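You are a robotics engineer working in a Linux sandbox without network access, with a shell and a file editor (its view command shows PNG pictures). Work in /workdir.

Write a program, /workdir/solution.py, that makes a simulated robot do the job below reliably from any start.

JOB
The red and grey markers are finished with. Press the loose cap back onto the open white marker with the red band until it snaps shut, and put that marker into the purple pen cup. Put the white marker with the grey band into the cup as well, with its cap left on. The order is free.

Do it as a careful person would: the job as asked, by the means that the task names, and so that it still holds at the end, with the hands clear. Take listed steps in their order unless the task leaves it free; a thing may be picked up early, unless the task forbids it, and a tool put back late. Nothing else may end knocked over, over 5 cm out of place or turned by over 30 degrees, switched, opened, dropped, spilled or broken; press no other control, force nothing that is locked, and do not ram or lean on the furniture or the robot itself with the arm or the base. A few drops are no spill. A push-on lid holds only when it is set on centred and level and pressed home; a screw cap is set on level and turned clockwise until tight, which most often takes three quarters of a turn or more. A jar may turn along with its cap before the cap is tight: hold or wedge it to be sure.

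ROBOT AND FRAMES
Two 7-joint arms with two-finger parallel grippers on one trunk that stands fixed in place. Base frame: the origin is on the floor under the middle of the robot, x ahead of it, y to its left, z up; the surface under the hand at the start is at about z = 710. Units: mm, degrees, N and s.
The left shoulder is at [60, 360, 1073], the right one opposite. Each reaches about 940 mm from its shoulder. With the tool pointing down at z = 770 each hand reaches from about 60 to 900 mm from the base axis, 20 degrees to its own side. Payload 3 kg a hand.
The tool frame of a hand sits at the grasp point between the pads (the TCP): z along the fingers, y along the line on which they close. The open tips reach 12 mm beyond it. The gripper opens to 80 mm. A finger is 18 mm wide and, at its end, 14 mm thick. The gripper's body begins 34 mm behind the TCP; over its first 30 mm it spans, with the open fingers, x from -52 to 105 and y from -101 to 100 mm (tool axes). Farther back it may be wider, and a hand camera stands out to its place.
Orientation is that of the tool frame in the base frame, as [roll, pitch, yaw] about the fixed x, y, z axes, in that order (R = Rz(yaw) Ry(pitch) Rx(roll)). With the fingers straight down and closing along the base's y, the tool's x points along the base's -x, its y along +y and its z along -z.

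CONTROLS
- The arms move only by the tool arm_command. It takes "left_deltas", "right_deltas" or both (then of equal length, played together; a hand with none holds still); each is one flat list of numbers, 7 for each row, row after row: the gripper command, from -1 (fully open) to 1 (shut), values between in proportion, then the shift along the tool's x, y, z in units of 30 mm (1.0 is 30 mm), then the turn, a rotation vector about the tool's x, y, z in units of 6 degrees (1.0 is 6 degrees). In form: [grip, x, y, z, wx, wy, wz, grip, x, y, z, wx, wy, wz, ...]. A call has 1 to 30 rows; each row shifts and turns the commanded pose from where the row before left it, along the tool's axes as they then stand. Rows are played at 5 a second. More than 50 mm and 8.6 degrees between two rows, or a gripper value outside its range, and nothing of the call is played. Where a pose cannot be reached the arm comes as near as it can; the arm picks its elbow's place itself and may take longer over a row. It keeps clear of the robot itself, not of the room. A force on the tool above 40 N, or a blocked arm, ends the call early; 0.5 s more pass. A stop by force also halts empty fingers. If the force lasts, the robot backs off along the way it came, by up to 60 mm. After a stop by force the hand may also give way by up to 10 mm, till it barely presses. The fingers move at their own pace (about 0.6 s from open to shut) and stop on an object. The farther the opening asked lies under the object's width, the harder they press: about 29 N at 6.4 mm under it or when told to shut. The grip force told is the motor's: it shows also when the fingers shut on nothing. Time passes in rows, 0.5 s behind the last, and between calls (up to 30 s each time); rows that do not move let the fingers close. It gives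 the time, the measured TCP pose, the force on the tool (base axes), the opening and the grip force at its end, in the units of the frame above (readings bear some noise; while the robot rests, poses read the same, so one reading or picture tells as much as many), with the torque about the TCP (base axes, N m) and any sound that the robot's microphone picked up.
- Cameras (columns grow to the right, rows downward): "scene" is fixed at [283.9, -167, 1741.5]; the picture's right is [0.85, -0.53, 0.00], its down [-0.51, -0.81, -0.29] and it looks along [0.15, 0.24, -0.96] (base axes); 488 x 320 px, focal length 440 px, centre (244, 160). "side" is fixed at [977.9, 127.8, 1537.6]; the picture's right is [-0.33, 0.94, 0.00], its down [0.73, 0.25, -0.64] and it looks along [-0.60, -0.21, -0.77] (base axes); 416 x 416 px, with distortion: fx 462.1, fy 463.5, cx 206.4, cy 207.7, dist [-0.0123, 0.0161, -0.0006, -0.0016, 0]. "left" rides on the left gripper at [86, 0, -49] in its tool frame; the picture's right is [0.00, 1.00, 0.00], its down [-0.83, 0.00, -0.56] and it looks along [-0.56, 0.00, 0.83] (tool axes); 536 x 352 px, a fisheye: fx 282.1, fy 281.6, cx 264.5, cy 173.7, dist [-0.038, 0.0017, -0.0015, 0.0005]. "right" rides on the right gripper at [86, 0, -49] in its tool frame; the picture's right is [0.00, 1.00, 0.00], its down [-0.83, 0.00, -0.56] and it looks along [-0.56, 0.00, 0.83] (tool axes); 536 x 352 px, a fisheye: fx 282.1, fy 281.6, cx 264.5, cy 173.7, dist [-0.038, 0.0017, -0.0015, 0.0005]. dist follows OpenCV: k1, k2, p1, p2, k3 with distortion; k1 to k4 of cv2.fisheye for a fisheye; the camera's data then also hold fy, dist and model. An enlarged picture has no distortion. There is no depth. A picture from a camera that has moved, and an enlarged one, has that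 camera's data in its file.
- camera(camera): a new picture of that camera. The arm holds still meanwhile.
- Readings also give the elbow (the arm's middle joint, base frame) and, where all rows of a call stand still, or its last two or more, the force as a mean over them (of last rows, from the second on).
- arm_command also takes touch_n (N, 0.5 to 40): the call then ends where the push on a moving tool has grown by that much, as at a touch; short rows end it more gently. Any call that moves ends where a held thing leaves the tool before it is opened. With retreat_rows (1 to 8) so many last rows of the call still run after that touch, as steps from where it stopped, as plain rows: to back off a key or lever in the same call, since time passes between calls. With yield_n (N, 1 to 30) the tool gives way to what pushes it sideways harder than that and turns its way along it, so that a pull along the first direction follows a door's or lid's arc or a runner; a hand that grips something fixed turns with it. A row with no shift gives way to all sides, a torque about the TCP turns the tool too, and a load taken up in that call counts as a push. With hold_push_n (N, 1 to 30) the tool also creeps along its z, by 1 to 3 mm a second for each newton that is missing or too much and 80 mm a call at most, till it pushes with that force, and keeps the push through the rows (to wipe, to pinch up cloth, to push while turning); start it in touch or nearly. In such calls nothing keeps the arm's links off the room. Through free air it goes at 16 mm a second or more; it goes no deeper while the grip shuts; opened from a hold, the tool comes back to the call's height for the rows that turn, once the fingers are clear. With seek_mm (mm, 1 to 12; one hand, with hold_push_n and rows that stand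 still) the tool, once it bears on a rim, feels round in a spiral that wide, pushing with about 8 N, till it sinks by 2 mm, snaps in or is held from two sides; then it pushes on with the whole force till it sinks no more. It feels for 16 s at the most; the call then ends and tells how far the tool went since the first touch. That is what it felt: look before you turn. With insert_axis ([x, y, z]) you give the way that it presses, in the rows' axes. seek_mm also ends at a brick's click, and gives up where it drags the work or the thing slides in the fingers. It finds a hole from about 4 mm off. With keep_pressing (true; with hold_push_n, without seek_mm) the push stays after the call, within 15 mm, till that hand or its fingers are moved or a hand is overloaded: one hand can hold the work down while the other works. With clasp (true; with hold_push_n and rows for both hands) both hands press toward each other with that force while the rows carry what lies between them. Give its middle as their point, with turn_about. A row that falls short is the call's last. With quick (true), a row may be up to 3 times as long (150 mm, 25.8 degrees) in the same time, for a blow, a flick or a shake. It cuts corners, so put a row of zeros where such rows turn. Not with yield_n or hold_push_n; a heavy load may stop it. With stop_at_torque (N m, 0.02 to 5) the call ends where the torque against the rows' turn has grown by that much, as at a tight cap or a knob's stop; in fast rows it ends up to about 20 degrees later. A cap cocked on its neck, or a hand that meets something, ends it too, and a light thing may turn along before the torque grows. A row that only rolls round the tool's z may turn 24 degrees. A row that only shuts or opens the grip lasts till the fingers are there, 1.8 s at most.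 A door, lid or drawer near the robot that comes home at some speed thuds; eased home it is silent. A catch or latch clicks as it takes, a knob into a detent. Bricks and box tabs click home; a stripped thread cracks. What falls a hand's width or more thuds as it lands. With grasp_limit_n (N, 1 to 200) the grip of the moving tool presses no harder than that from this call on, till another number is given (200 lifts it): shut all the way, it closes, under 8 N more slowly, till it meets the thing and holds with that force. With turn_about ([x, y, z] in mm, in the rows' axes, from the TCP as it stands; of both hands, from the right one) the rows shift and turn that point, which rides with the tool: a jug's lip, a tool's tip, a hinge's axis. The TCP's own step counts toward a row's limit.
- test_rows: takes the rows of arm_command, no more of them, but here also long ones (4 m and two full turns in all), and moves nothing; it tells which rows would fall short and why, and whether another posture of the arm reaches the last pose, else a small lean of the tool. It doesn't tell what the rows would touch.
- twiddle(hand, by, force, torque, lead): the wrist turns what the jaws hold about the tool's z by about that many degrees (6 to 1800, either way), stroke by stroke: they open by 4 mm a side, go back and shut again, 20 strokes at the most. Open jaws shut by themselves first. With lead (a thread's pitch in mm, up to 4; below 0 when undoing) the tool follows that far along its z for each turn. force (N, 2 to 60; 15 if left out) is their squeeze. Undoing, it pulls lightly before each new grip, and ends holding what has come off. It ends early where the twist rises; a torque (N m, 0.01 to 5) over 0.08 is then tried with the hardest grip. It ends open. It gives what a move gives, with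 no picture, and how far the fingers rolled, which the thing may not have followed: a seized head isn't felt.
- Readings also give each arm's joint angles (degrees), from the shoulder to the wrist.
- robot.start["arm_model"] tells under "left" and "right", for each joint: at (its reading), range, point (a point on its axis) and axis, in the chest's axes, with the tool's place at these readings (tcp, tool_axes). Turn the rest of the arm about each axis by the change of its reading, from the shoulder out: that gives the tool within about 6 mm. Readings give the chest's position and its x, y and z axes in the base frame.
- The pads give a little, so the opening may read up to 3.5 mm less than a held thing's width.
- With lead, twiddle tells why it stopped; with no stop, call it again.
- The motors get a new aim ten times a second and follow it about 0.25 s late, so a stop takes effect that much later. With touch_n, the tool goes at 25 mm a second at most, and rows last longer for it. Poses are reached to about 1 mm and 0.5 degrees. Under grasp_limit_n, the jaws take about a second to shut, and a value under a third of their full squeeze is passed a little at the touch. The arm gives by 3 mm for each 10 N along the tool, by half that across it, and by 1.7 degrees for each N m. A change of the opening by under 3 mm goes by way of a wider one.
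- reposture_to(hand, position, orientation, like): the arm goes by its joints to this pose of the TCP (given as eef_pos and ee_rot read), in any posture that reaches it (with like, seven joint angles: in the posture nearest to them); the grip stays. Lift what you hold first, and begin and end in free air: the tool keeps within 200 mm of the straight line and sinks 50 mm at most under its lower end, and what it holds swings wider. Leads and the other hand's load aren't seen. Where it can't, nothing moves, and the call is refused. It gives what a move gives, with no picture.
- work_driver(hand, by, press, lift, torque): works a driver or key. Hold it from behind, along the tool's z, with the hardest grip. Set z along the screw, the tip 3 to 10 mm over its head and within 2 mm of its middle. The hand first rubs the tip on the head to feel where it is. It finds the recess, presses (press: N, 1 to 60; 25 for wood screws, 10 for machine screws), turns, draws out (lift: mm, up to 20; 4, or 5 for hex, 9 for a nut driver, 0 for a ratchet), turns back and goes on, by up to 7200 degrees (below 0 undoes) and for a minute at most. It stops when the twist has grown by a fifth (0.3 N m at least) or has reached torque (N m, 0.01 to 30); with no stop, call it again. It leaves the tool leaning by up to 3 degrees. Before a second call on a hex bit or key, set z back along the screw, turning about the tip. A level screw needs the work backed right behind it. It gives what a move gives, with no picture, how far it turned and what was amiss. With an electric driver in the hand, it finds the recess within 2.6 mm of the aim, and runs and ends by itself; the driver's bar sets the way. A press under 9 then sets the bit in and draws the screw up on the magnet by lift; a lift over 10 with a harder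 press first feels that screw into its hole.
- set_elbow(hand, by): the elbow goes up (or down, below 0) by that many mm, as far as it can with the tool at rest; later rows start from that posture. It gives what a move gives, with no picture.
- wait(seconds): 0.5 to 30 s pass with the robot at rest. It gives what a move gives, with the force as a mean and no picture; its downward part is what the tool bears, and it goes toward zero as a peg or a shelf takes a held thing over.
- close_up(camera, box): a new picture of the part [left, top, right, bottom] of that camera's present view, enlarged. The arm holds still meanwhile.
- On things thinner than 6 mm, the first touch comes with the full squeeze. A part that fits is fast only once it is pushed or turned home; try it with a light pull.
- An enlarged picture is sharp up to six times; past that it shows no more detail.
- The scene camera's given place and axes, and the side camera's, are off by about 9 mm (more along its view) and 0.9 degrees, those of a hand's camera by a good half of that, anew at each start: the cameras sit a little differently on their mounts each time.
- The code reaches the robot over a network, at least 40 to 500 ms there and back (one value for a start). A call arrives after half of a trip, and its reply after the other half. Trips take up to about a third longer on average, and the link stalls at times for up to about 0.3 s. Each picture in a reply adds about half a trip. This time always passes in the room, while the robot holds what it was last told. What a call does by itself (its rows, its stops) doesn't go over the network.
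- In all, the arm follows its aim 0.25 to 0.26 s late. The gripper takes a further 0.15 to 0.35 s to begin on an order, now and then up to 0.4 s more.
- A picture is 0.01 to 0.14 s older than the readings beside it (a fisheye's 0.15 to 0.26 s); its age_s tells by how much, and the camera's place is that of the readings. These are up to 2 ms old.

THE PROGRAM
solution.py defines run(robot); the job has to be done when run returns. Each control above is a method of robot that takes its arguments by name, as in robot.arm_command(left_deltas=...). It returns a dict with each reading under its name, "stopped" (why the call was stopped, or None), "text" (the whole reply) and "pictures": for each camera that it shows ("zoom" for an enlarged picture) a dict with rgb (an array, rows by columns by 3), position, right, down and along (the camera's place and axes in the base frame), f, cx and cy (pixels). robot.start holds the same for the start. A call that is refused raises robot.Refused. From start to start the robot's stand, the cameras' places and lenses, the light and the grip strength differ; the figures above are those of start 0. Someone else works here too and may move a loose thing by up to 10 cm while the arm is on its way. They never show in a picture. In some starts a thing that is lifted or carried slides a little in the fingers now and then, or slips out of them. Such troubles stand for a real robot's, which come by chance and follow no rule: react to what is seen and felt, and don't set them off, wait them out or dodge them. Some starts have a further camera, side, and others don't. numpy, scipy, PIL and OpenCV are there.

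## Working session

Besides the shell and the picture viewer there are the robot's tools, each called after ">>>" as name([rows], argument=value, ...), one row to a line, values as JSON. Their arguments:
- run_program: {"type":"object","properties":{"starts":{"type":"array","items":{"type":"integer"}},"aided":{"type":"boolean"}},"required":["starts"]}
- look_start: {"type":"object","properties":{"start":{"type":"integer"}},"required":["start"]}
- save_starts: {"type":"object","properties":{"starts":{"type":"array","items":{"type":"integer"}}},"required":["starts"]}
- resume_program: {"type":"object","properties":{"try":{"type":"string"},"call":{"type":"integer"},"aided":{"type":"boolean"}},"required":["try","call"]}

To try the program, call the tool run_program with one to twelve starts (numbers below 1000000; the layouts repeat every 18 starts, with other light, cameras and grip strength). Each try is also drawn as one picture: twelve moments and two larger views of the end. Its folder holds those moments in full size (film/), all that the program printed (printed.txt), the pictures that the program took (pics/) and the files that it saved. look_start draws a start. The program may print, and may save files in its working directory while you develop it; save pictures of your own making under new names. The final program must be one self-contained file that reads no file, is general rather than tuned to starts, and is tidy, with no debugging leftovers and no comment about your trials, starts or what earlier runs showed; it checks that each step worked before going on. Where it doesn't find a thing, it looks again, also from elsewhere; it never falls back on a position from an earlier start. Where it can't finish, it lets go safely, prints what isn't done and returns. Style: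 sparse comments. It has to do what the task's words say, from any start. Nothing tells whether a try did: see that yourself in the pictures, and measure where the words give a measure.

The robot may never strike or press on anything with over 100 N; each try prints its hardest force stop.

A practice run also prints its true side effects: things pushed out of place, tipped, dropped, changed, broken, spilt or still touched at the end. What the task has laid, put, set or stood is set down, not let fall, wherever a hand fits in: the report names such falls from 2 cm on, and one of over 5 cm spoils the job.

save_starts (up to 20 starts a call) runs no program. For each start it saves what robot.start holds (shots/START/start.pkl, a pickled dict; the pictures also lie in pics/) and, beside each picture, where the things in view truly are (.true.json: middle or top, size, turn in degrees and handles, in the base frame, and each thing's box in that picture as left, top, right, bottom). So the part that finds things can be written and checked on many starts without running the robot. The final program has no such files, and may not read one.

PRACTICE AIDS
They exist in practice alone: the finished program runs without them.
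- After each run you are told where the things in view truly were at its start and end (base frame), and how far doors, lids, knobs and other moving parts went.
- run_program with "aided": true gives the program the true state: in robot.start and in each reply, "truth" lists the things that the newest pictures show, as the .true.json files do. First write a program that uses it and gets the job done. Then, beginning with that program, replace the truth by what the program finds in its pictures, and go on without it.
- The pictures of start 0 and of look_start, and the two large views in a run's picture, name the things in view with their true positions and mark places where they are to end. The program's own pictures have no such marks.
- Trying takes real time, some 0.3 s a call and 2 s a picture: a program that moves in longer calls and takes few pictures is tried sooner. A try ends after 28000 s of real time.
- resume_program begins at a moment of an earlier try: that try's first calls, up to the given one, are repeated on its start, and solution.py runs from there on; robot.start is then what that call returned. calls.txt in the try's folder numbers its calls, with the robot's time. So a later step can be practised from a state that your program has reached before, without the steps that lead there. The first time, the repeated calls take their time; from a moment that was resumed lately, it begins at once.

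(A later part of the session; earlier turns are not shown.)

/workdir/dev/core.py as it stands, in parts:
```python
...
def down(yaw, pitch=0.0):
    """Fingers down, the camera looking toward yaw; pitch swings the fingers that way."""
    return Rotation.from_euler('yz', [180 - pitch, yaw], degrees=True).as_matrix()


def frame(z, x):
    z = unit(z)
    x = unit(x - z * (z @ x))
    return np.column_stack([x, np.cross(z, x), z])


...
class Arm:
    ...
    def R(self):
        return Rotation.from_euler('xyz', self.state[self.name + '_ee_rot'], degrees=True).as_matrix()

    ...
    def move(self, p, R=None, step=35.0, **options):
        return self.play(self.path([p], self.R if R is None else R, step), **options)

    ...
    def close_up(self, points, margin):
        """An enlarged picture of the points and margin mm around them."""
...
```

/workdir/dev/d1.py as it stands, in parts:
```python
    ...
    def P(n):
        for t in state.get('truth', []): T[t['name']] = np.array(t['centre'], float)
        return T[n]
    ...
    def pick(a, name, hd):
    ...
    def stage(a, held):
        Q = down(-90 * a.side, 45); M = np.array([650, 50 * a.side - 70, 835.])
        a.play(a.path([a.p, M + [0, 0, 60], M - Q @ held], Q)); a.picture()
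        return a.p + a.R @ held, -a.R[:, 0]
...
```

```bash
cd /workdir; cat dev/spy.py; cat dev/d1.py; cat runs/008_start11/log.txt | cut -c1-220
```

```text
import pickle as _pk, sys as _sys, time as _time
class Spy:
    def __init__(self, robot):
        self._r = robot; self.start = robot.start; self.Refused = robot.Refused
        self.shots = []; self.f = open('log.txt', 'w'); self.n = 0; self.st = dict(robot.start)
    def log(self, *a):
        print(*a, file=self.f); self.f.flush()
    def save(self):
        _pk.dump(self.shots, open('shots.pkl', 'wb'))
    def __getattr__(self, name):
        fn = getattr(self._r, name)
        def call(**kw):
            rep = fn(**kw); self.n += 1; self.st.update(rep); st = self.st
            fr = _sys._getframe(1); stack = []
            while fr and len(stack) < 7:
                if fr.f_code.co_name not in ('play', 'note', '<listcomp>', '<module>', '<genexpr>'): stack.append(fr.f_code.co_name)
                fr = fr.f_back
            tag = '<'.join(stack[:4])
            h = kw.get('camera') or kw.get('hand') or ('left' if 'left_deltas' in kw else 'right' if 'right_deltas' in kw else None)
            extra = [l for l in rep['text'].split('\n') if not l.startswith(('left_', 'right_', 'time', 'chest', 'left joints', 'right joints', 'stops so', 'taken')) and 'times; it has' not in l]
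            line = f"{self.n} {st['time']:.0f}s {name[:5]} {tag}"
            if h in ('left', 'right'):
                line += f" {h[0]} {np.round(st[h + '_eef_pos']).astype(int).tolist()} w{st[h + '_width']}"
                if name == 'arm_command': line += f" F{st[h + '_force']} j{np.round(st[h + '_joint angles']).astype(int).tolist()}"
            if name == 'wait': line += f" L{rep['left_mean force']} R{rep['right_mean force']}"
            self.log(line, *[e[:170] for e in extra])
            poses = {a: (np.array(st[a + '_eef_pos']), Rotation.from_euler('xyz', st[a + '_ee_rot'], degrees=True).as_matrix(), st[a + '_width']) for a in ('left', 'right')}
            for c, p in rep.get('pictures', {}).items():
                self.shots.append(dict(p, tag=tag, cam=h, n=self.n, truth=rep.get('truth'), poses=poses))
            if name in ('arm_command', 'close_up', 'camera'):
                for t in rep.get('truth') or []:
                    if t['name'].startswith(('red', 'grey')):
                        for a, (p, R, w) in poses.items():
                            q = R.T @ (t['centre'] - p)
                            if 7 < w < 16 and abs(q[1]) < 8 and np.linalg.norm(q) < 90 and name != 'arm_command':
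                                self.log('      INHAND', a[0], t['name'], np.round(q, 1).tolist(), 'tilt', t['tilt'])
            return rep
        return call

def run(robot):
    robot = Spy(robot)
    try: job(robot)
    except Exception as e:
        import traceback; robot.log(traceback.format_exc()); print('EXC', e)
    robot.save()

def job(robot):
    state = dict(robot.start)
    L, R = Arm(robot, state, 'left'), Arm(robot, state, 'right')
    T = {}
    def P(n):
        for t in state.get('truth', []): T[t['name']] = np.array(t['centre'], float)
        return T[n]
    dy = np.array([0, P('pen cup')[1] - 161, 0]); P('red marker')
    def park(a): a.play(a.path([a.p * [1, 1, 0] + [0, 0, 1000], [520, 380 * a.side, 1000], [520, 380 * a.side, 1000]], down(0)))
    def survey(a):
        Q = down(0, -34); a.move(a.view(np.array([520, -60, 710.]), 380, Q), Q); a.picture()
    def cal(a, views):
        tg = np.array([445, -130, 710.]) + dy
        for yaw, pitch, d in views:
            Q = down(yaw, pitch); a.move(a.view(tg, d, Q), Q); a.close_up(tg, d * 0.42)
    def cupv(a):
        c = P('pen cup') * [1, 1, 0] + [0, 0, 770]; Q = down(0, -34)
        for o in [(0, 0), (0, 55), (-40, 45), (40, 45), (0, 25)]:
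            a.move(a.view(c + [*o, 0], 240, Q), Q); a.close_up(c, 68)
    park(L)
    survey(R)
    R.close_up(P('grey marker'), 90); R.close_up(np.array([620, 29, 725]) + dy, 40)
    cal(R, [(-60, -10, 260), (0, -40, 210), (80, -5, 260)])
    park(R)
    cal(L, [(-20, -10, 290), (-100, -25, 250)])
    cupv(L)
    park(L)
    def pick(a, name, hd):
        a.grip(32)
        m = P(name); a.move(m + [0, 0, 200], down(hd))
        a.move(m + [0, 0, 100], down(hd)); a.picture(); m = P(name)
        a.move(m + [0, 0, 45], down(hd)); a.picture(); m = P(name)
        a.move(m + [0, 0, 25], down(hd)); a.move(m + [0, 0, 12], down(hd), 4); a.move(m + [0, 0, 8], down(hd), 1.5, touch_n=4)
        a.grip(0); a.picture()
        held = a.R.T @ (m - a.p); held[1] = 0
        a.move(m + [0, 0, 170], step=20)
        return held
    def stage(a, held):
        Q = down(-90 * a.side, 45); M = np.array([650, 50 * a.side - 70, 835.])
        a.play(a.path([a.p, M + [0, 0, 60], M - Q @ held], Q)); a.picture()
        return a.p + a.R @ held, -a.R[:, 0]
    M, u = stage(R, pick(R, 'red marker', 17.3))
    c = np.array([620, 29, 725.]) + dy
    L.grip(32); L.move(c + [-20, 60, 170], down(0)); L.move(c + [0, 20, 80], down(0)); L.close_up(c, 30); c = P('red marker cap')
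    L.move(c + [0, 0, 42], down(0)); L.close_up(c, 25)
    L.move(c + [0, 0, 30], down(0), 5); L.move(c + [0, 0, 8], down(0), 5); L.grip(0)
    inL = L.R.T @ (c - [0, 0, 15] - L.p); inL[1] = 0
    L.close_up(c, 25)
    L.move(c + [0, 60, 190], step=20)
    Q = frame(-u, np.array([-1., 0, 0]))
    L.move(M + u * 100 - Q @ inL, Q); L.move(M + u * 78 - Q @ inL, Q, 8)
    L.close_up([M + u * 20, L.p - L.R[:, 2] * 10], 10)
    L.move(M + u * 68 - Q @ inL, Q, 4); L.settle(M + u * 68 - Q @ inL, Q)
    R.close_up(M + u * 68, 10)
    L.move(M + u * 48 - Q @ inL, Q, 4, touch_n=5); L.move(M + u * 30 - Q @ inL, Q, 1.5, touch_n=9)
    L.move(L.p + u * 4, Q, 2)
    def letgo(H, T):
        H.grip(40); H.move(H.p - H.R[:, 2] * 70); H.close_up([M - u * 64, M + u * 70], 12); T.close_up([M - u * 64, M + u * 70], 12)
        park(H)
    def insert(a, bot, rim):
        C = P('pen cup') * [1, 1, 0]
        b = C + [*bot, 713]; d = unit(C + [*rim, 808] - b)
        Q = frame(-d, -heading(bearing(rim) - 90))
        a.play(a.path([a.p * [1, 1, 0] + [0, 0, 1000], b + d * 285, b + d * 280], Q)); a.close_up([a.p, a.p - d * 280], 20)
        if not a.holding(): return
        a.settle(b + d * 275, Q)
        if a.move(b + d * 165, Q, 10, touch_n=4): a.move(b + d * 128, Q, 3, touch_n=3)
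        a.grip(22); a.move(a.p + d * 60, step=8)
    letgo(R, L)
    insert(L, (8, 16), (10, 31))
    cupv(L)
    L.move([400, 200, 1000], down(0))
    M, u = stage(L, pick(L, 'grey marker', -89))
    R.grip(32); Q = frame(-u, np.array([-1., 0, 0]))
    R.move(M + u * 150, Q); R.move(M + u * 100, Q, 10); R.close_up([M, M + u * 70], 20)
    R.move(M + u * 63, Q, 5); R.settle(M + u * 63, Q); R.grip(0)
    letgo(L, R)
    insert(R, (-8, 18), (-15, 29))
    Q = down(0, -34); c = P('pen cup'); R.move(R.view(c, 260, Q), Q); R.close_up(c, 68)
1 3s arm_c park<job<run<_run_code l [520, 380, 999] w80.0 F[-0.5, 0.2, 0.4] j[2, -9, -4, 141, -1, 49, -2]
2 5s arm_c move<survey<job<run r [562, -60, 1001] w80.0 F[0.2, 0.6, 0.5] j[15, 30, 14, 86, 9, 95, 27]
3 5s camer picture<survey<job<run r [562, -60, 1001] w80.0
4 5s close close_up<job<run<_run_code r [562, -60, 1001] w80.0
5 5s close close_up<job<run<_run_code r [562, -60, 1001] w80.0
6 10s arm_c move<cal<job<run r [430, -152, 884] w80.0 F[0.6, 0.3, -0.5] j[18, 0, 10, 151, 20, 31, 70]
7 10s close close_up<cal<job<run r [430, -152, 884] w80.0
8 13s arm_c move<cal<job<run r [500, -180, 826] w80.0 F[-0.1, 0.4, 0.9] j[8, 32, 10, 111, 7, 75, 15]
9 13s close close_up<cal<job<run r [500, -180, 826] w80.0
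10 18s arm_c move<cal<job<run r [437, -225, 880] w80.0 F[0.3, 0.0, 0.6] j[3, -2, 18, 154, -7, 30, -53]
11 18s close close_up<cal<job<run r [437, -225, 880] w80.0
12 22s arm_c park<job<run<_run_code r [521, -380, 1001] w80.0 F[-0.3, 0.1, 0.5] j[-13, -10, 10, 140, 2, 49, -4]
13 27s arm_c move<cal<job<run l [405, -166, 912] w80.0 F[0.4, 0.3, -0.3] j[35, 31, 23, 101, -6, 59, 40]
14 27s close close_up<cal<job<run l [405, -166, 912] w80.0
15 29s arm_c move<cal<job<run l [419, -178, 897] w80.0 F[-0.1, -0.1, 0.3] j[38, 37, 23, 92, -18, 67, 16] left hand out of reach, approached as far as the arm can: row 7 (row 7: the arm would meet the other arm; short by 
16 29s close close_up<cal<job<run l [419, -178, 897] w80.0
17 33s arm_c move<cupv<job<run l [475, 112, 921] w80.0 F[0.5, -1.1, 0.2] j[11, 19, 16, 116, 10, 77, 22]
18 33s close close_up<cupv<job<run l [475, 112, 921] w80.0
19 35s arm_c move<cupv<job<run l [475, 165, 921] w80.0 F[-0.3, 0.1, 0.2] j[8, 16, 13, 120, 9, 76, 17]
20 35s close close_up<cupv<job<run l [475, 165, 921] w80.0
21 36s arm_c move<cupv<job<run l [435, 156, 922] w80.0 F[-0.6, -0.4, -0.5] j[9, 11, 15, 128, 11, 74, 18]
22 36s close close_up<cupv<job<run l [435, 156, 922] w80.0
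23 39s arm_c move<cupv<job<run l [514, 157, 920] w80.0 F[0.1, 0.7, 0.0] j[8, 22, 13, 111, 7, 80, 18]
24 39s close close_up<cupv<job<run l [514, 157, 920] w80.0
25 40s arm_c move<cupv<job<run l [475, 135, 923] w80.0 F[-0.8, -0.8, -0.5] j[10, 17, 14, 118, 10, 77, 20]
26 40s close close_up<cupv<job<run l [475, 135, 923] w80.0
27 44s arm_c park<job<run<_run_code l [521, 381, 999] w80.0 F[0.0, -1.1, 0.2] j[-4, -9, 1, 140, 0, 49, -3]
28 46s arm_c grip<pick<job<run r [521, -380, 1001] w32.6 F[-0.3, 0.3, -0.4] j[-13, -10, 10, 140, 2, 49, -4]
29 48s arm_c move<pick<job<run r [681, -132, 914] w32.6 F[0.2, -0.6, -0.9] j[3, 31, 20, 100, -13, 51, 11]
30 50s arm_c move<pick<job<run r [681, -129, 816] w32.6 F[0.5, 0.7, -0.3] j[5, 41, 17, 100, -16, 41, 13]
31 50s camer picture<pick<job<run r [681, -129, 816] w32.6
32 52s arm_c move<pick<job<run r [682, -131, 762] w32.6 F[-0.9, 0.3, -0.5] j[7, 47, 14, 98, -18, 37, 14]
33 52s camer picture<pick<job<run r [682, -131, 762] w32.6
34 54s arm_c move<pick<job<run r [680, -131, 741] w32.6 F[-0.3, 0.4, 0.2] j[7, 50, 14, 97, -18, 35, 14]
35 56s arm_c move<pick<job<run r [681, -131, 728] w32.6 F[-0.1, -0.3, 0.2] j[8, 51, 13, 96, -19, 35, 14]
36 57s arm_c move<pick<job<run r [681, -131, 724] w32.6 F[0.6, -0.1, -1.2] j[8, 52, 13, 96, -19, 34, 14]
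37 59s arm_c grip<pick<job<run r [682, -131, 724] w11.4 F[0.6, -0.5, 0.5] j[7, 52, 14, 96, -18, 34, 14]
38 59s camer picture<pick<job<run r [682, -131, 724] w11.4
      INHAND r red marker [0.4, 0.4, 7.8] tilt 90
39 62s arm_c move<pick<job<run r [681, -130, 886] w11.4 F[0.8, -0.5, -0.5] j[4, 34, 18, 101, -13, 48, 11]
40 66s arm_c stage<job<run<_run_code r [649, -125, 841] w11.4 F[0.8, 0.8, 0.8] j[-41, 58, 58, 116, -2, 24, -88]
41 66s camer picture<stage<job<run r [649, -125, 841] w11.4
      INHAND r red marker [0.7, 0.0, 8.0] tilt 45
42 68s arm_c grip<job<run<_run_code l [522, 381, 999] w32.2 F[0.6, 0.2, -0.1] j[-4, -9, 1, 140, 0, 49, -3]
43 72s arm_c move<job<run<_run_code l [602, 39, 895] w32.2 F[0.9, 0.6, 0.1] j[18, 27, 13, 109, -9, 44, 37]
44 73s arm_c move<job<run<_run_code l [619, -1, 804] w32.2 F[-0.5, 0.4, -0.3] j[22, 42, 11, 99, -12, 40, 40]
45 73s close close_up<job<run<_run_code l [619, -1, 804] w32.2
      INHAND r red marker [0.6, 0.0, 8.1] tilt 45
46 75s arm_c move<job<run<_run_code l [624, -18, 772] w32.2 F[-1.8, 11.1, 11.0] j[23, 47, 12, 96, -11, 36, 40]
47 75s close close_up<job<run<_run_code l [624, -18, 772] w32.2
      INHAND r red marker [0.8, -0.0, 7.8] tilt 46
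48 78s arm_c move<job<run<_run_code l [620, -19, 754] w32.2 F[-2.4, 12.7, 10.2] j[25, 49, 10, 95, -12, 36, 42]
49 80s arm_c move<job<run<_run_code l [616, -23, 729] w32.2 F[-2.3, 1.2, 0.3] j[27, 53, 8, 90, -14, 40, 43]
50 81s arm_c grip<job<run<_run_code l [616, -23, 729] w11.6 F[-2.3, 2.6, 0.8] j[28, 53, 8, 90, -14, 40, 43]
51 81s close close_up<job<run<_run_code l [616, -23, 729] w11.6
      INHAND r red marker [0.6, 0.1, 7.4] tilt 45
      INHAND l red marker cap [-3.8, 0.1, 3.2] tilt 4
52 85s arm_c move<job<run<_run_code l [621, 37, 916] w11.6 F[0.0, -0.5, 0.8] j[20, 29, 12, 102, -10, 53, 37]
53 87s arm_c move<job<run<_run_code l [646, -35, 919] w11.6 F[0.1, -0.6, -0.7] j[-9, 41, 43, 105, 33, 28, -5]
54 89s arm_c move<job<run<_run_code l [645, -51, 904] w11.6 F[0.1, -0.3, -0.4] j[-6, 44, 43, 104, 32, 25, -5]
55 89s close close_up<job<run<_run_code l [645, -51, 904] w11.6
      INHAND r red marker [0.3, 0.5, 7.7] tilt 45
      INHAND l red marker cap [-4.2, -0.0, 5.9] tilt 45
56 91s arm_c move<job<run<_run_code l [645, -58, 897] w11.6 F[-0.6, 0.8, 0.3] j[-5, 44, 42, 102, 32, 25, -4]
57 91s close close_up<job<run<_run_code r [650, -125, 841] w11.4
      INHAND l red marker [-4.3, -0.0, 88.1] tilt 45
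      INHAND r red marker [0.3, 0.6, 7.6] tilt 45
      INHAND l red marker cap [-3.2, -0.0, 6.1] tilt 45
      INHAND r red marker cap [-81.8, 1.7, 7.3] tilt 45
58 94s arm_c move<job<run<_run_code l [646, -72, 882] w11.6 F[-0.3, 1.3, -0.6] j[-3, 47, 41, 100, 31, 24, -4]
59 96s arm_c move<job<run<_run_code l [646, -80, 876] w11.6 F[0.7, 1.2, -0.3] j[-1, 48, 40, 99, 31, 23, -4] heard: snap stopped in row 11 (left hand): the force on the tool changed by as much as was asked; the commanded 
60 98s arm_c move<job<run<_run_code l [645, -78, 877] w11.6 F[2.0, -2.3, -4.0] j[-2, 48, 41, 100, 31, 23, -4]
61 100s arm_c grip<letgo<job<run r [649, -126, 841] w40.4 F[0.6, 0.5, 0.4] j[-41, 58, 58, 116, -2, 24, -88]
62 102s arm_c move<letgo<job<run r [649, -177, 889] w40.4 F[-0.7, 0.7, -0.5] j[-51, 53, 63, 118, -1, 31, -89]
63 102s close close_up<letgo<job<run r [649, -177, 889] w40.4
      INHAND l red marker [-4.1, 0.0, 61.1] tilt 45
      INHAND l red marker cap [-3.9, 0.0, 5.9] tilt 45
64 102s close close_up<letgo<job<run l [645, -77, 878] w11.6
      INHAND l red marker [-4.1, 0.0, 61.1] tilt 45
      INHAND l red marker cap [-3.9, 0.0, 5.9] tilt 45
65 108s arm_c park<letgo<job<run r [520, -379, 1001] w40.4 F[0.4, -0.2, 0.9] j[-76, -30, 71, 139, 34, 57, -28]
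66 112s arm_c insert<job<run<_run_code l [446, 170, 989] w11.6 F[-0.5, -0.9, -0.3] j[-14, -18, 38, 148, 27, 48, -14]
67 112s close close_up<insert<job<run l [446, 170, 989] w11.6
      INHAND l red marker [-4.5, -0.4, 61.2] tilt 9
      INHAND l red marker cap [-3.9, -0.3, 6.4] tilt 9
68 114s arm_c move<settle<insert<job l [446, 170, 986] w11.6 F[0.1, -0.2, -0.4] j[-14, -18, 38, 148, 27, 47, -14]
69 115s arm_c move<settle<insert<job l [446, 170, 985] w11.6 F[1.0, 0.9, -0.1] j[-14, -18, 38, 148, 27, 47, -14]
70 116s arm_c move<settle<insert<job l [446, 169, 985] w11.6 F[0.2, 0.7, -0.1] j[-14, -18, 38, 148, 27, 47, -14]
71 122s arm_c move<insert<job<run l [444, 152, 874] w11.6 F[0.2, 0.6, -1.3] j[-14, 3, 42, 151, 16, 24, -5]
72 125s arm_c move<insert<job<run l [442, 147, 840] w11.6 F[0.1, -0.4, 0.1] j[-14, 11, 40, 151, 4, 18, 4]
73 126s arm_c grip<insert<job<run l [442, 148, 840] w21.6 F[0.9, -0.5, 0.2] j[-14, 11, 40, 151, 4, 18, 4]
74 129s arm_c move<insert<job<run l [444, 156, 899] w21.6 F[0.5, 0.5, 0.5] j[-18, -2, 45, 151, 21, 29, -8]
75 132s arm_c move<cupv<job<run l [474, 111, 922] w21.6 F[-0.7, 0.3, 0.2] j[-11, 23, 39, 116, 2, 76, 29]
76 132s close close_up<cupv<job<run l [474, 111, 922] w21.6
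77 133s arm_c move<cupv<job<run l [475, 165, 920] w21.6 F[-0.1, -0.4, 0.4] j[-17, 20, 39, 120, 1, 76, 24]
78 133s close close_up<cupv<job<run l [475, 165, 920] w21.6
79 135s arm_c move<cupv<job<run l [435, 156, 921] w21.6 F[0.4, -0.2, -0.4] j[-17, 14, 41, 128, 5, 73, 23]
80 135s close close_up<cupv<job<run l [435, 156, 921] w21.6
81 137s arm_c move<cupv<job<run l [515, 156, 922] w21.6 F[0.6, 0.7, 0.1] j[-14, 26, 37, 111, -2, 79, 26]
82 137s close close_up<cupv<job<run l [515, 156, 922] w21.6
83 139s arm_c move<cupv<job<run l [475, 136, 921] w21.6 F[-0.6, 0.8, -0.4] j[-14, 21, 39, 118, 1, 76, 26]
84 139s close close_up<cupv<job<run l [475, 136, 921] w21.6
85 142s arm_c move<job<run<_run_code l [400, 200, 1000] w21.6 F[-0.6, 0.4, -0.3] j[-13, -31, 39, 154, 24, 53, 7]
86 143s arm_c grip<pick<job<run l [400, 200, 1000] w31.7 F[0.5, -0.3, -0.1] j[-13, -31, 39, 154, 24, 53, 7]
87 146s arm_c move<pick<job<run l [329, -34, 917] w31.7 F[-1.0, 0.0, 0.1] j[3, 4, 52, 142, -5, 36, -30]
88 148s arm_c move<pick<job<run l [331, -34, 815] w31.7 F[-0.5, 1.1, 0.7] j[13, 23, 38, 140, -34, 26, -10]
89 148s camer picture<pick<job<run l [331, -34, 815] w31.7
90 150s arm_c move<pick<job<run l [330, -34, 762] w31.7 F[-0.1, -0.1, -0.8] j[21, 31, 28, 136, -43, 21, -2]
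91 150s camer picture<pick<job<run l [330, -34, 762] w31.7
92 151s arm_c move<pick<job<run l [330, -34, 742] w31.7 F[-0.7, 0.2, 0.3] j[24, 34, 25, 135, -46, 19, 0]
93 153s arm_c move<pick<job<run l [330, -34, 728] w31.7 F[-0.8, -0.4, 0.0] j[25, 36, 23, 134, -48, 18, 1]
94 155s arm_c move<pick<job<run l [330, -34, 724] w31.7 F[-0.2, -0.9, -0.1] j[25, 37, 23, 133, -48, 18, 1]
95 156s arm_c grip<pick<job<run l [330, -34, 724] w12.1 F[-0.3, -0.7, -1.1] j[26, 37, 22, 134, -49, 17, 2]
96 156s camer picture<pick<job<run l [330, -34, 724] w12.1
      INHAND l grey marker [0.1, -0.2, 7.8] tilt 90
      INHAND l grey marker cap [-54.9, 0.0, 8.3] tilt 90
97 159s arm_c move<pick<job<run l [330, -35, 886] w12.1 F[1.2, -0.2, -0.4] j[3, 11, 51, 142, -16, 32, -23]
98 163s arm_c stage<job<run<_run_code l [651, -14, 840] w11.6 F[-0.9, -0.2, -0.2] j[-24, 64, 57, 105, -12, 20, -72]
99 163s camer picture<stage<job<run l [651, -14, 840] w11.6
      INHAND l grey marker [-0.2, -0.6, 10.0] tilt 45
      INHAND l grey marker cap [-53.9, -0.0, 9.9] tilt 45
100 164s arm_c grip<job<run<_run_code r [520, -379, 1001] w32.4 F[0.1, -0.3, 0.2] j[-76, -30, 71, 139, 34, 57, -28]
101 167s arm_c move<job<run<_run_code r [652, -126, 940] w32.4 F[-0.3, -0.2, -0.2] j[-125, -34, 130, 110, 80, 71, -35]
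102 169s arm_c move<job<run<_run_code r [652, -90, 905] w32.4 F[-0.1, -0.4, -0.5] j[-124, -38, 133, 109, 85, 68, -36]
103 169s close close_up<job<run<_run_code r [652, -90, 905] w32.4
      INHAND l grey marker [0.2, -0.1, 9.1] tilt 45
      INHAND l grey marker cap [-54.3, 0.5, 9.7] tilt 45
104 172s arm_c move<job<run<_run_code r [651, -64, 879] w32.4 F[0.0, 0.1, -0.3] j[-123, -42, 135, 106, 89, 67, -36]
105 174s arm_c grip<job<run<_run_code r [651, -64, 879] w11.5 F[0.4, -1.9, 0.4] j[-124, -41, 136, 106, 88, 66, -36]
106 175s arm_c grip<letgo<job<run l [650, -13, 839] w39.5 F[-0.2, -0.1, 0.7] j[-24, 64, 56, 106, -13, 19, -72]
107 176s arm_c move<letgo<job<run l [650, 36, 890] w39.5 F[-0.3, -0.6, 0.6] j[-34, 58, 62, 112, -11, 24, -72]
108 176s close close_up<letgo<job<run l [650, 36, 890] w39.5
      INHAND r grey marker [0.8, -1.0, 62.5] tilt 44
      INHAND r grey marker cap [0.2, -0.2, 8.1] tilt 45
109 176s close close_up<letgo<job<run r [651, -64, 879] w11.5
      INHAND r grey marker [0.8, -1.0, 62.5] tilt 44
      INHAND r grey marker cap [0.2, -0.2, 8.1] tilt 45
110 182s arm_c park<letgo<job<run l [521, 381, 1000] w39.5 F[-0.3, 0.0, 0.1] j[-123, 17, 122, 140, -19, 52, 12]
111 186s arm_c insert<job<run<_run_code r [403, 160, 991] w11.5 F[0.9, 0.3, 1.0] j[-69, -34, 118, 104, 26, 64, 14]
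112 186s close close_up<insert<job<run r [403, 160, 991] w11.5
      INHAND r grey marker [0.7, -0.0, 63.4] tilt 7
      INHAND r grey marker cap [0.6, -0.1, 8.9] tilt 7
113 188s arm_c move<settle<insert<job r [404, 161, 987] w11.5 F[0.4, 0.7, 0.4] j[-70, -34, 120, 103, 25, 64, 14]
114 189s arm_c move<settle<insert<job r [403, 160, 986] w11.5 F[-0.7, -0.1, 0.0] j[-70, -34, 120, 104, 25, 63, 14]
115 190s arm_c move<settle<insert<job r [404, 161, 985] w11.5 F[-1.0, 0.2, 0.0] j[-70, -34, 120, 104, 25, 63, 14]
116 196s arm_c move<insert<job<run r [413, 147, 877] w11.5 F[1.1, 0.2, 0.2] j[-76, -42, 128, 108, 33, 51, 9]
117 200s arm_c move<insert<job<run r [414, 144, 840] w11.5 F[-0.4, 0.4, 0.1] j[-78, -46, 131, 108, 36, 49, 8] stopped in row 15 (right hand): the force on the tool changed by as much as was asked; the commanded pose now 
118 201s arm_c grip<insert<job<run r [414, 144, 840] w21.6 F[0.5, -0.3, -0.1] j[-78, -46, 131, 108, 36, 49, 8]
119 204s arm_c move<insert<job<run r [409, 151, 900] w21.6 F[-1.0, 0.8, 0.3] j[-74, -41, 125, 107, 32, 55, 10]
120 207s arm_c move<job<run<_run_code r [475, 111, 930] w21.6 F[0.8, 0.0, -0.5] j[-106, -48, 134, 80, 48, 98, 21]
121 207s close close_up<job<run<_run_code r [475, 111, 930] w21.6
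```

```bash
cd /workdir; python3 - <<'E'
s=open('dev/d1.py').read()
s=s.replace("""    M, u = stage(R, pick(R, 'red marker', 17.3))
    c = np.array([620, 29, 725.]) + dy
""","""    held = pick(R, 'red marker', 17.3); R.move([620, -300 + dy[1], 930])
    c = np.array([620, 29, 725.]) + dy
""")
s=s.replace("""    L.move(c + [0, 60, 190], step=20)
""","""    L.move(c + [0, 0, 60], step=10); L.move(c + [0, 160, 220], step=20); L.close_up(L.p + L.R[:, 2] * 10, 25)
    M, u = stage(R, held)
""")
s=s.replace("L.move(c + [0, 20, 80], down(0)); L.close_up(c, 30); c = P('red marker cap')","L.move(c + [0, 20, 80], down(0)); L.close_up(c, 30); c = P('red marker cap')")
s=s.replace("Q = frame(-u, np.array([-1., 0, 0]))\n    L.move(M + u * 100","Q = frame(-u, np.array([-1., 0, 0]))\n    L.move(M + u * 150 - Q @ inL, Q); L.move(M + u * 100")
open('dev/d1.py','w').write(s)
E
cat dev/core.py dev/spy.py dev/d1.py > solution.py; python3 -c "import ast;ast.parse(open('solution.py').read())"; python3 - <<'E'
import pickle
S=pickle.load(open('/workdir/runs/008_start11/shots.pkl','rb'))
for s in S: print(s['n'],s['tag'][:20],s['cam'],s['rgb'].shape,round(s['f']),s.get('model'),end=' | ')
print(S[0].keys())
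E
```

```text
3 picture<survey<job<r right (352, 536, 3) 282 fisheye | 4 close_up<job<run<_ru right (536, 536, 3) 956 None | 5 close_up<job<run<_ru right (536, 536, 3) 1671 None | 7 close_up<cal<job<run right (536, 536, 3) 551 None | 9 close_up<cal<job<run right (536, 536, 3) 547 None | 11 close_up<cal<job<run right (536, 536, 3) 548 None | 14 close_up<cal<job<run left (536, 536, 3) 551 None | 16 close_up<cal<job<run left (536, 536, 3) 599 None | 18 close_up<cupv<job<ru left (536, 536, 3) 885 None | 20 close_up<cupv<job<ru left (536, 536, 3) 845 None | 22 close_up<cupv<job<ru left (536, 536, 3) 837 None | 24 close_up<cupv<job<ru left (536, 536, 3) 825 None | 26 close_up<cupv<job<ru left (536, 536, 3) 874 None | 31 picture<pick<job<run right (352, 536, 3) 282 fisheye | 33 picture<pick<job<run right (352, 536, 3) 282 fisheye | 38 picture<pick<job<run right (352, 536, 3) 282 fisheye | 41 picture<stage<job<ru right (352, 536, 3) 282 fisheye | 45 close_up<job<run<_ru left (536, 536, 3) 1322 None | 47 close_up<job<run<_ru left (536, 536, 3) 1290 None | 51 close_up<job<run<_ru left (536, 536, 3) 861 None | 55 close_up<job<run<_ru left (536, 536, 3) 580 None | 57 close_up<job<run<_ru right (536, 536, 3) 1371 None | 63 close_up<letgo<job<r right (536, 536, 3) 506 None | 64 close_up<letgo<job<r left (536, 536, 3) 446 None | 67 close_up<insert<job< left (536, 536, 3) 313 None | 76 close_up<cupv<job<ru left (536, 536, 3) 891 None | 78 close_up<cupv<job<ru left (536, 536, 3) 841 None | 80 close_up<cupv<job<ru left (536, 536, 3) 835 None | 82 close_up<cupv<job<ru left (536, 536, 3) 832 None | 84 close_up<cupv<job<ru left (536, 536, 3) 865 None | 89 picture<pick<job<run left (352, 536, 3) 282 fisheye | 91 picture<pick<job<run left (352, 536, 3) 282 fisheye | 96 picture<pick<job<run left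 (352, 536, 3) 282 fisheye | 99 picture<stage<job<ru left (352, 536, 3) 282 fisheye | 103 close_up<job<run<_ru right (536, 536, 3) 744 None | 108 close_up<letgo<job<r left (536, 536, 3) 489 None | 109 close_up<letgo<job<r right (536, 536, 3) 449 None | 112 close_up<insert<job< right (536, 536, 3) 310 None | 121 close_up<job<run<_ru right (536, 536, 3) 967 None | dict_keys(['position', 'right', 'down', 'along', 'f', 'cx', 'cy', 'fy', 'dist', 'model', 'age_s', 'rgb', 'tag', 'cam', 'n', 'truth', 'poses'])
```

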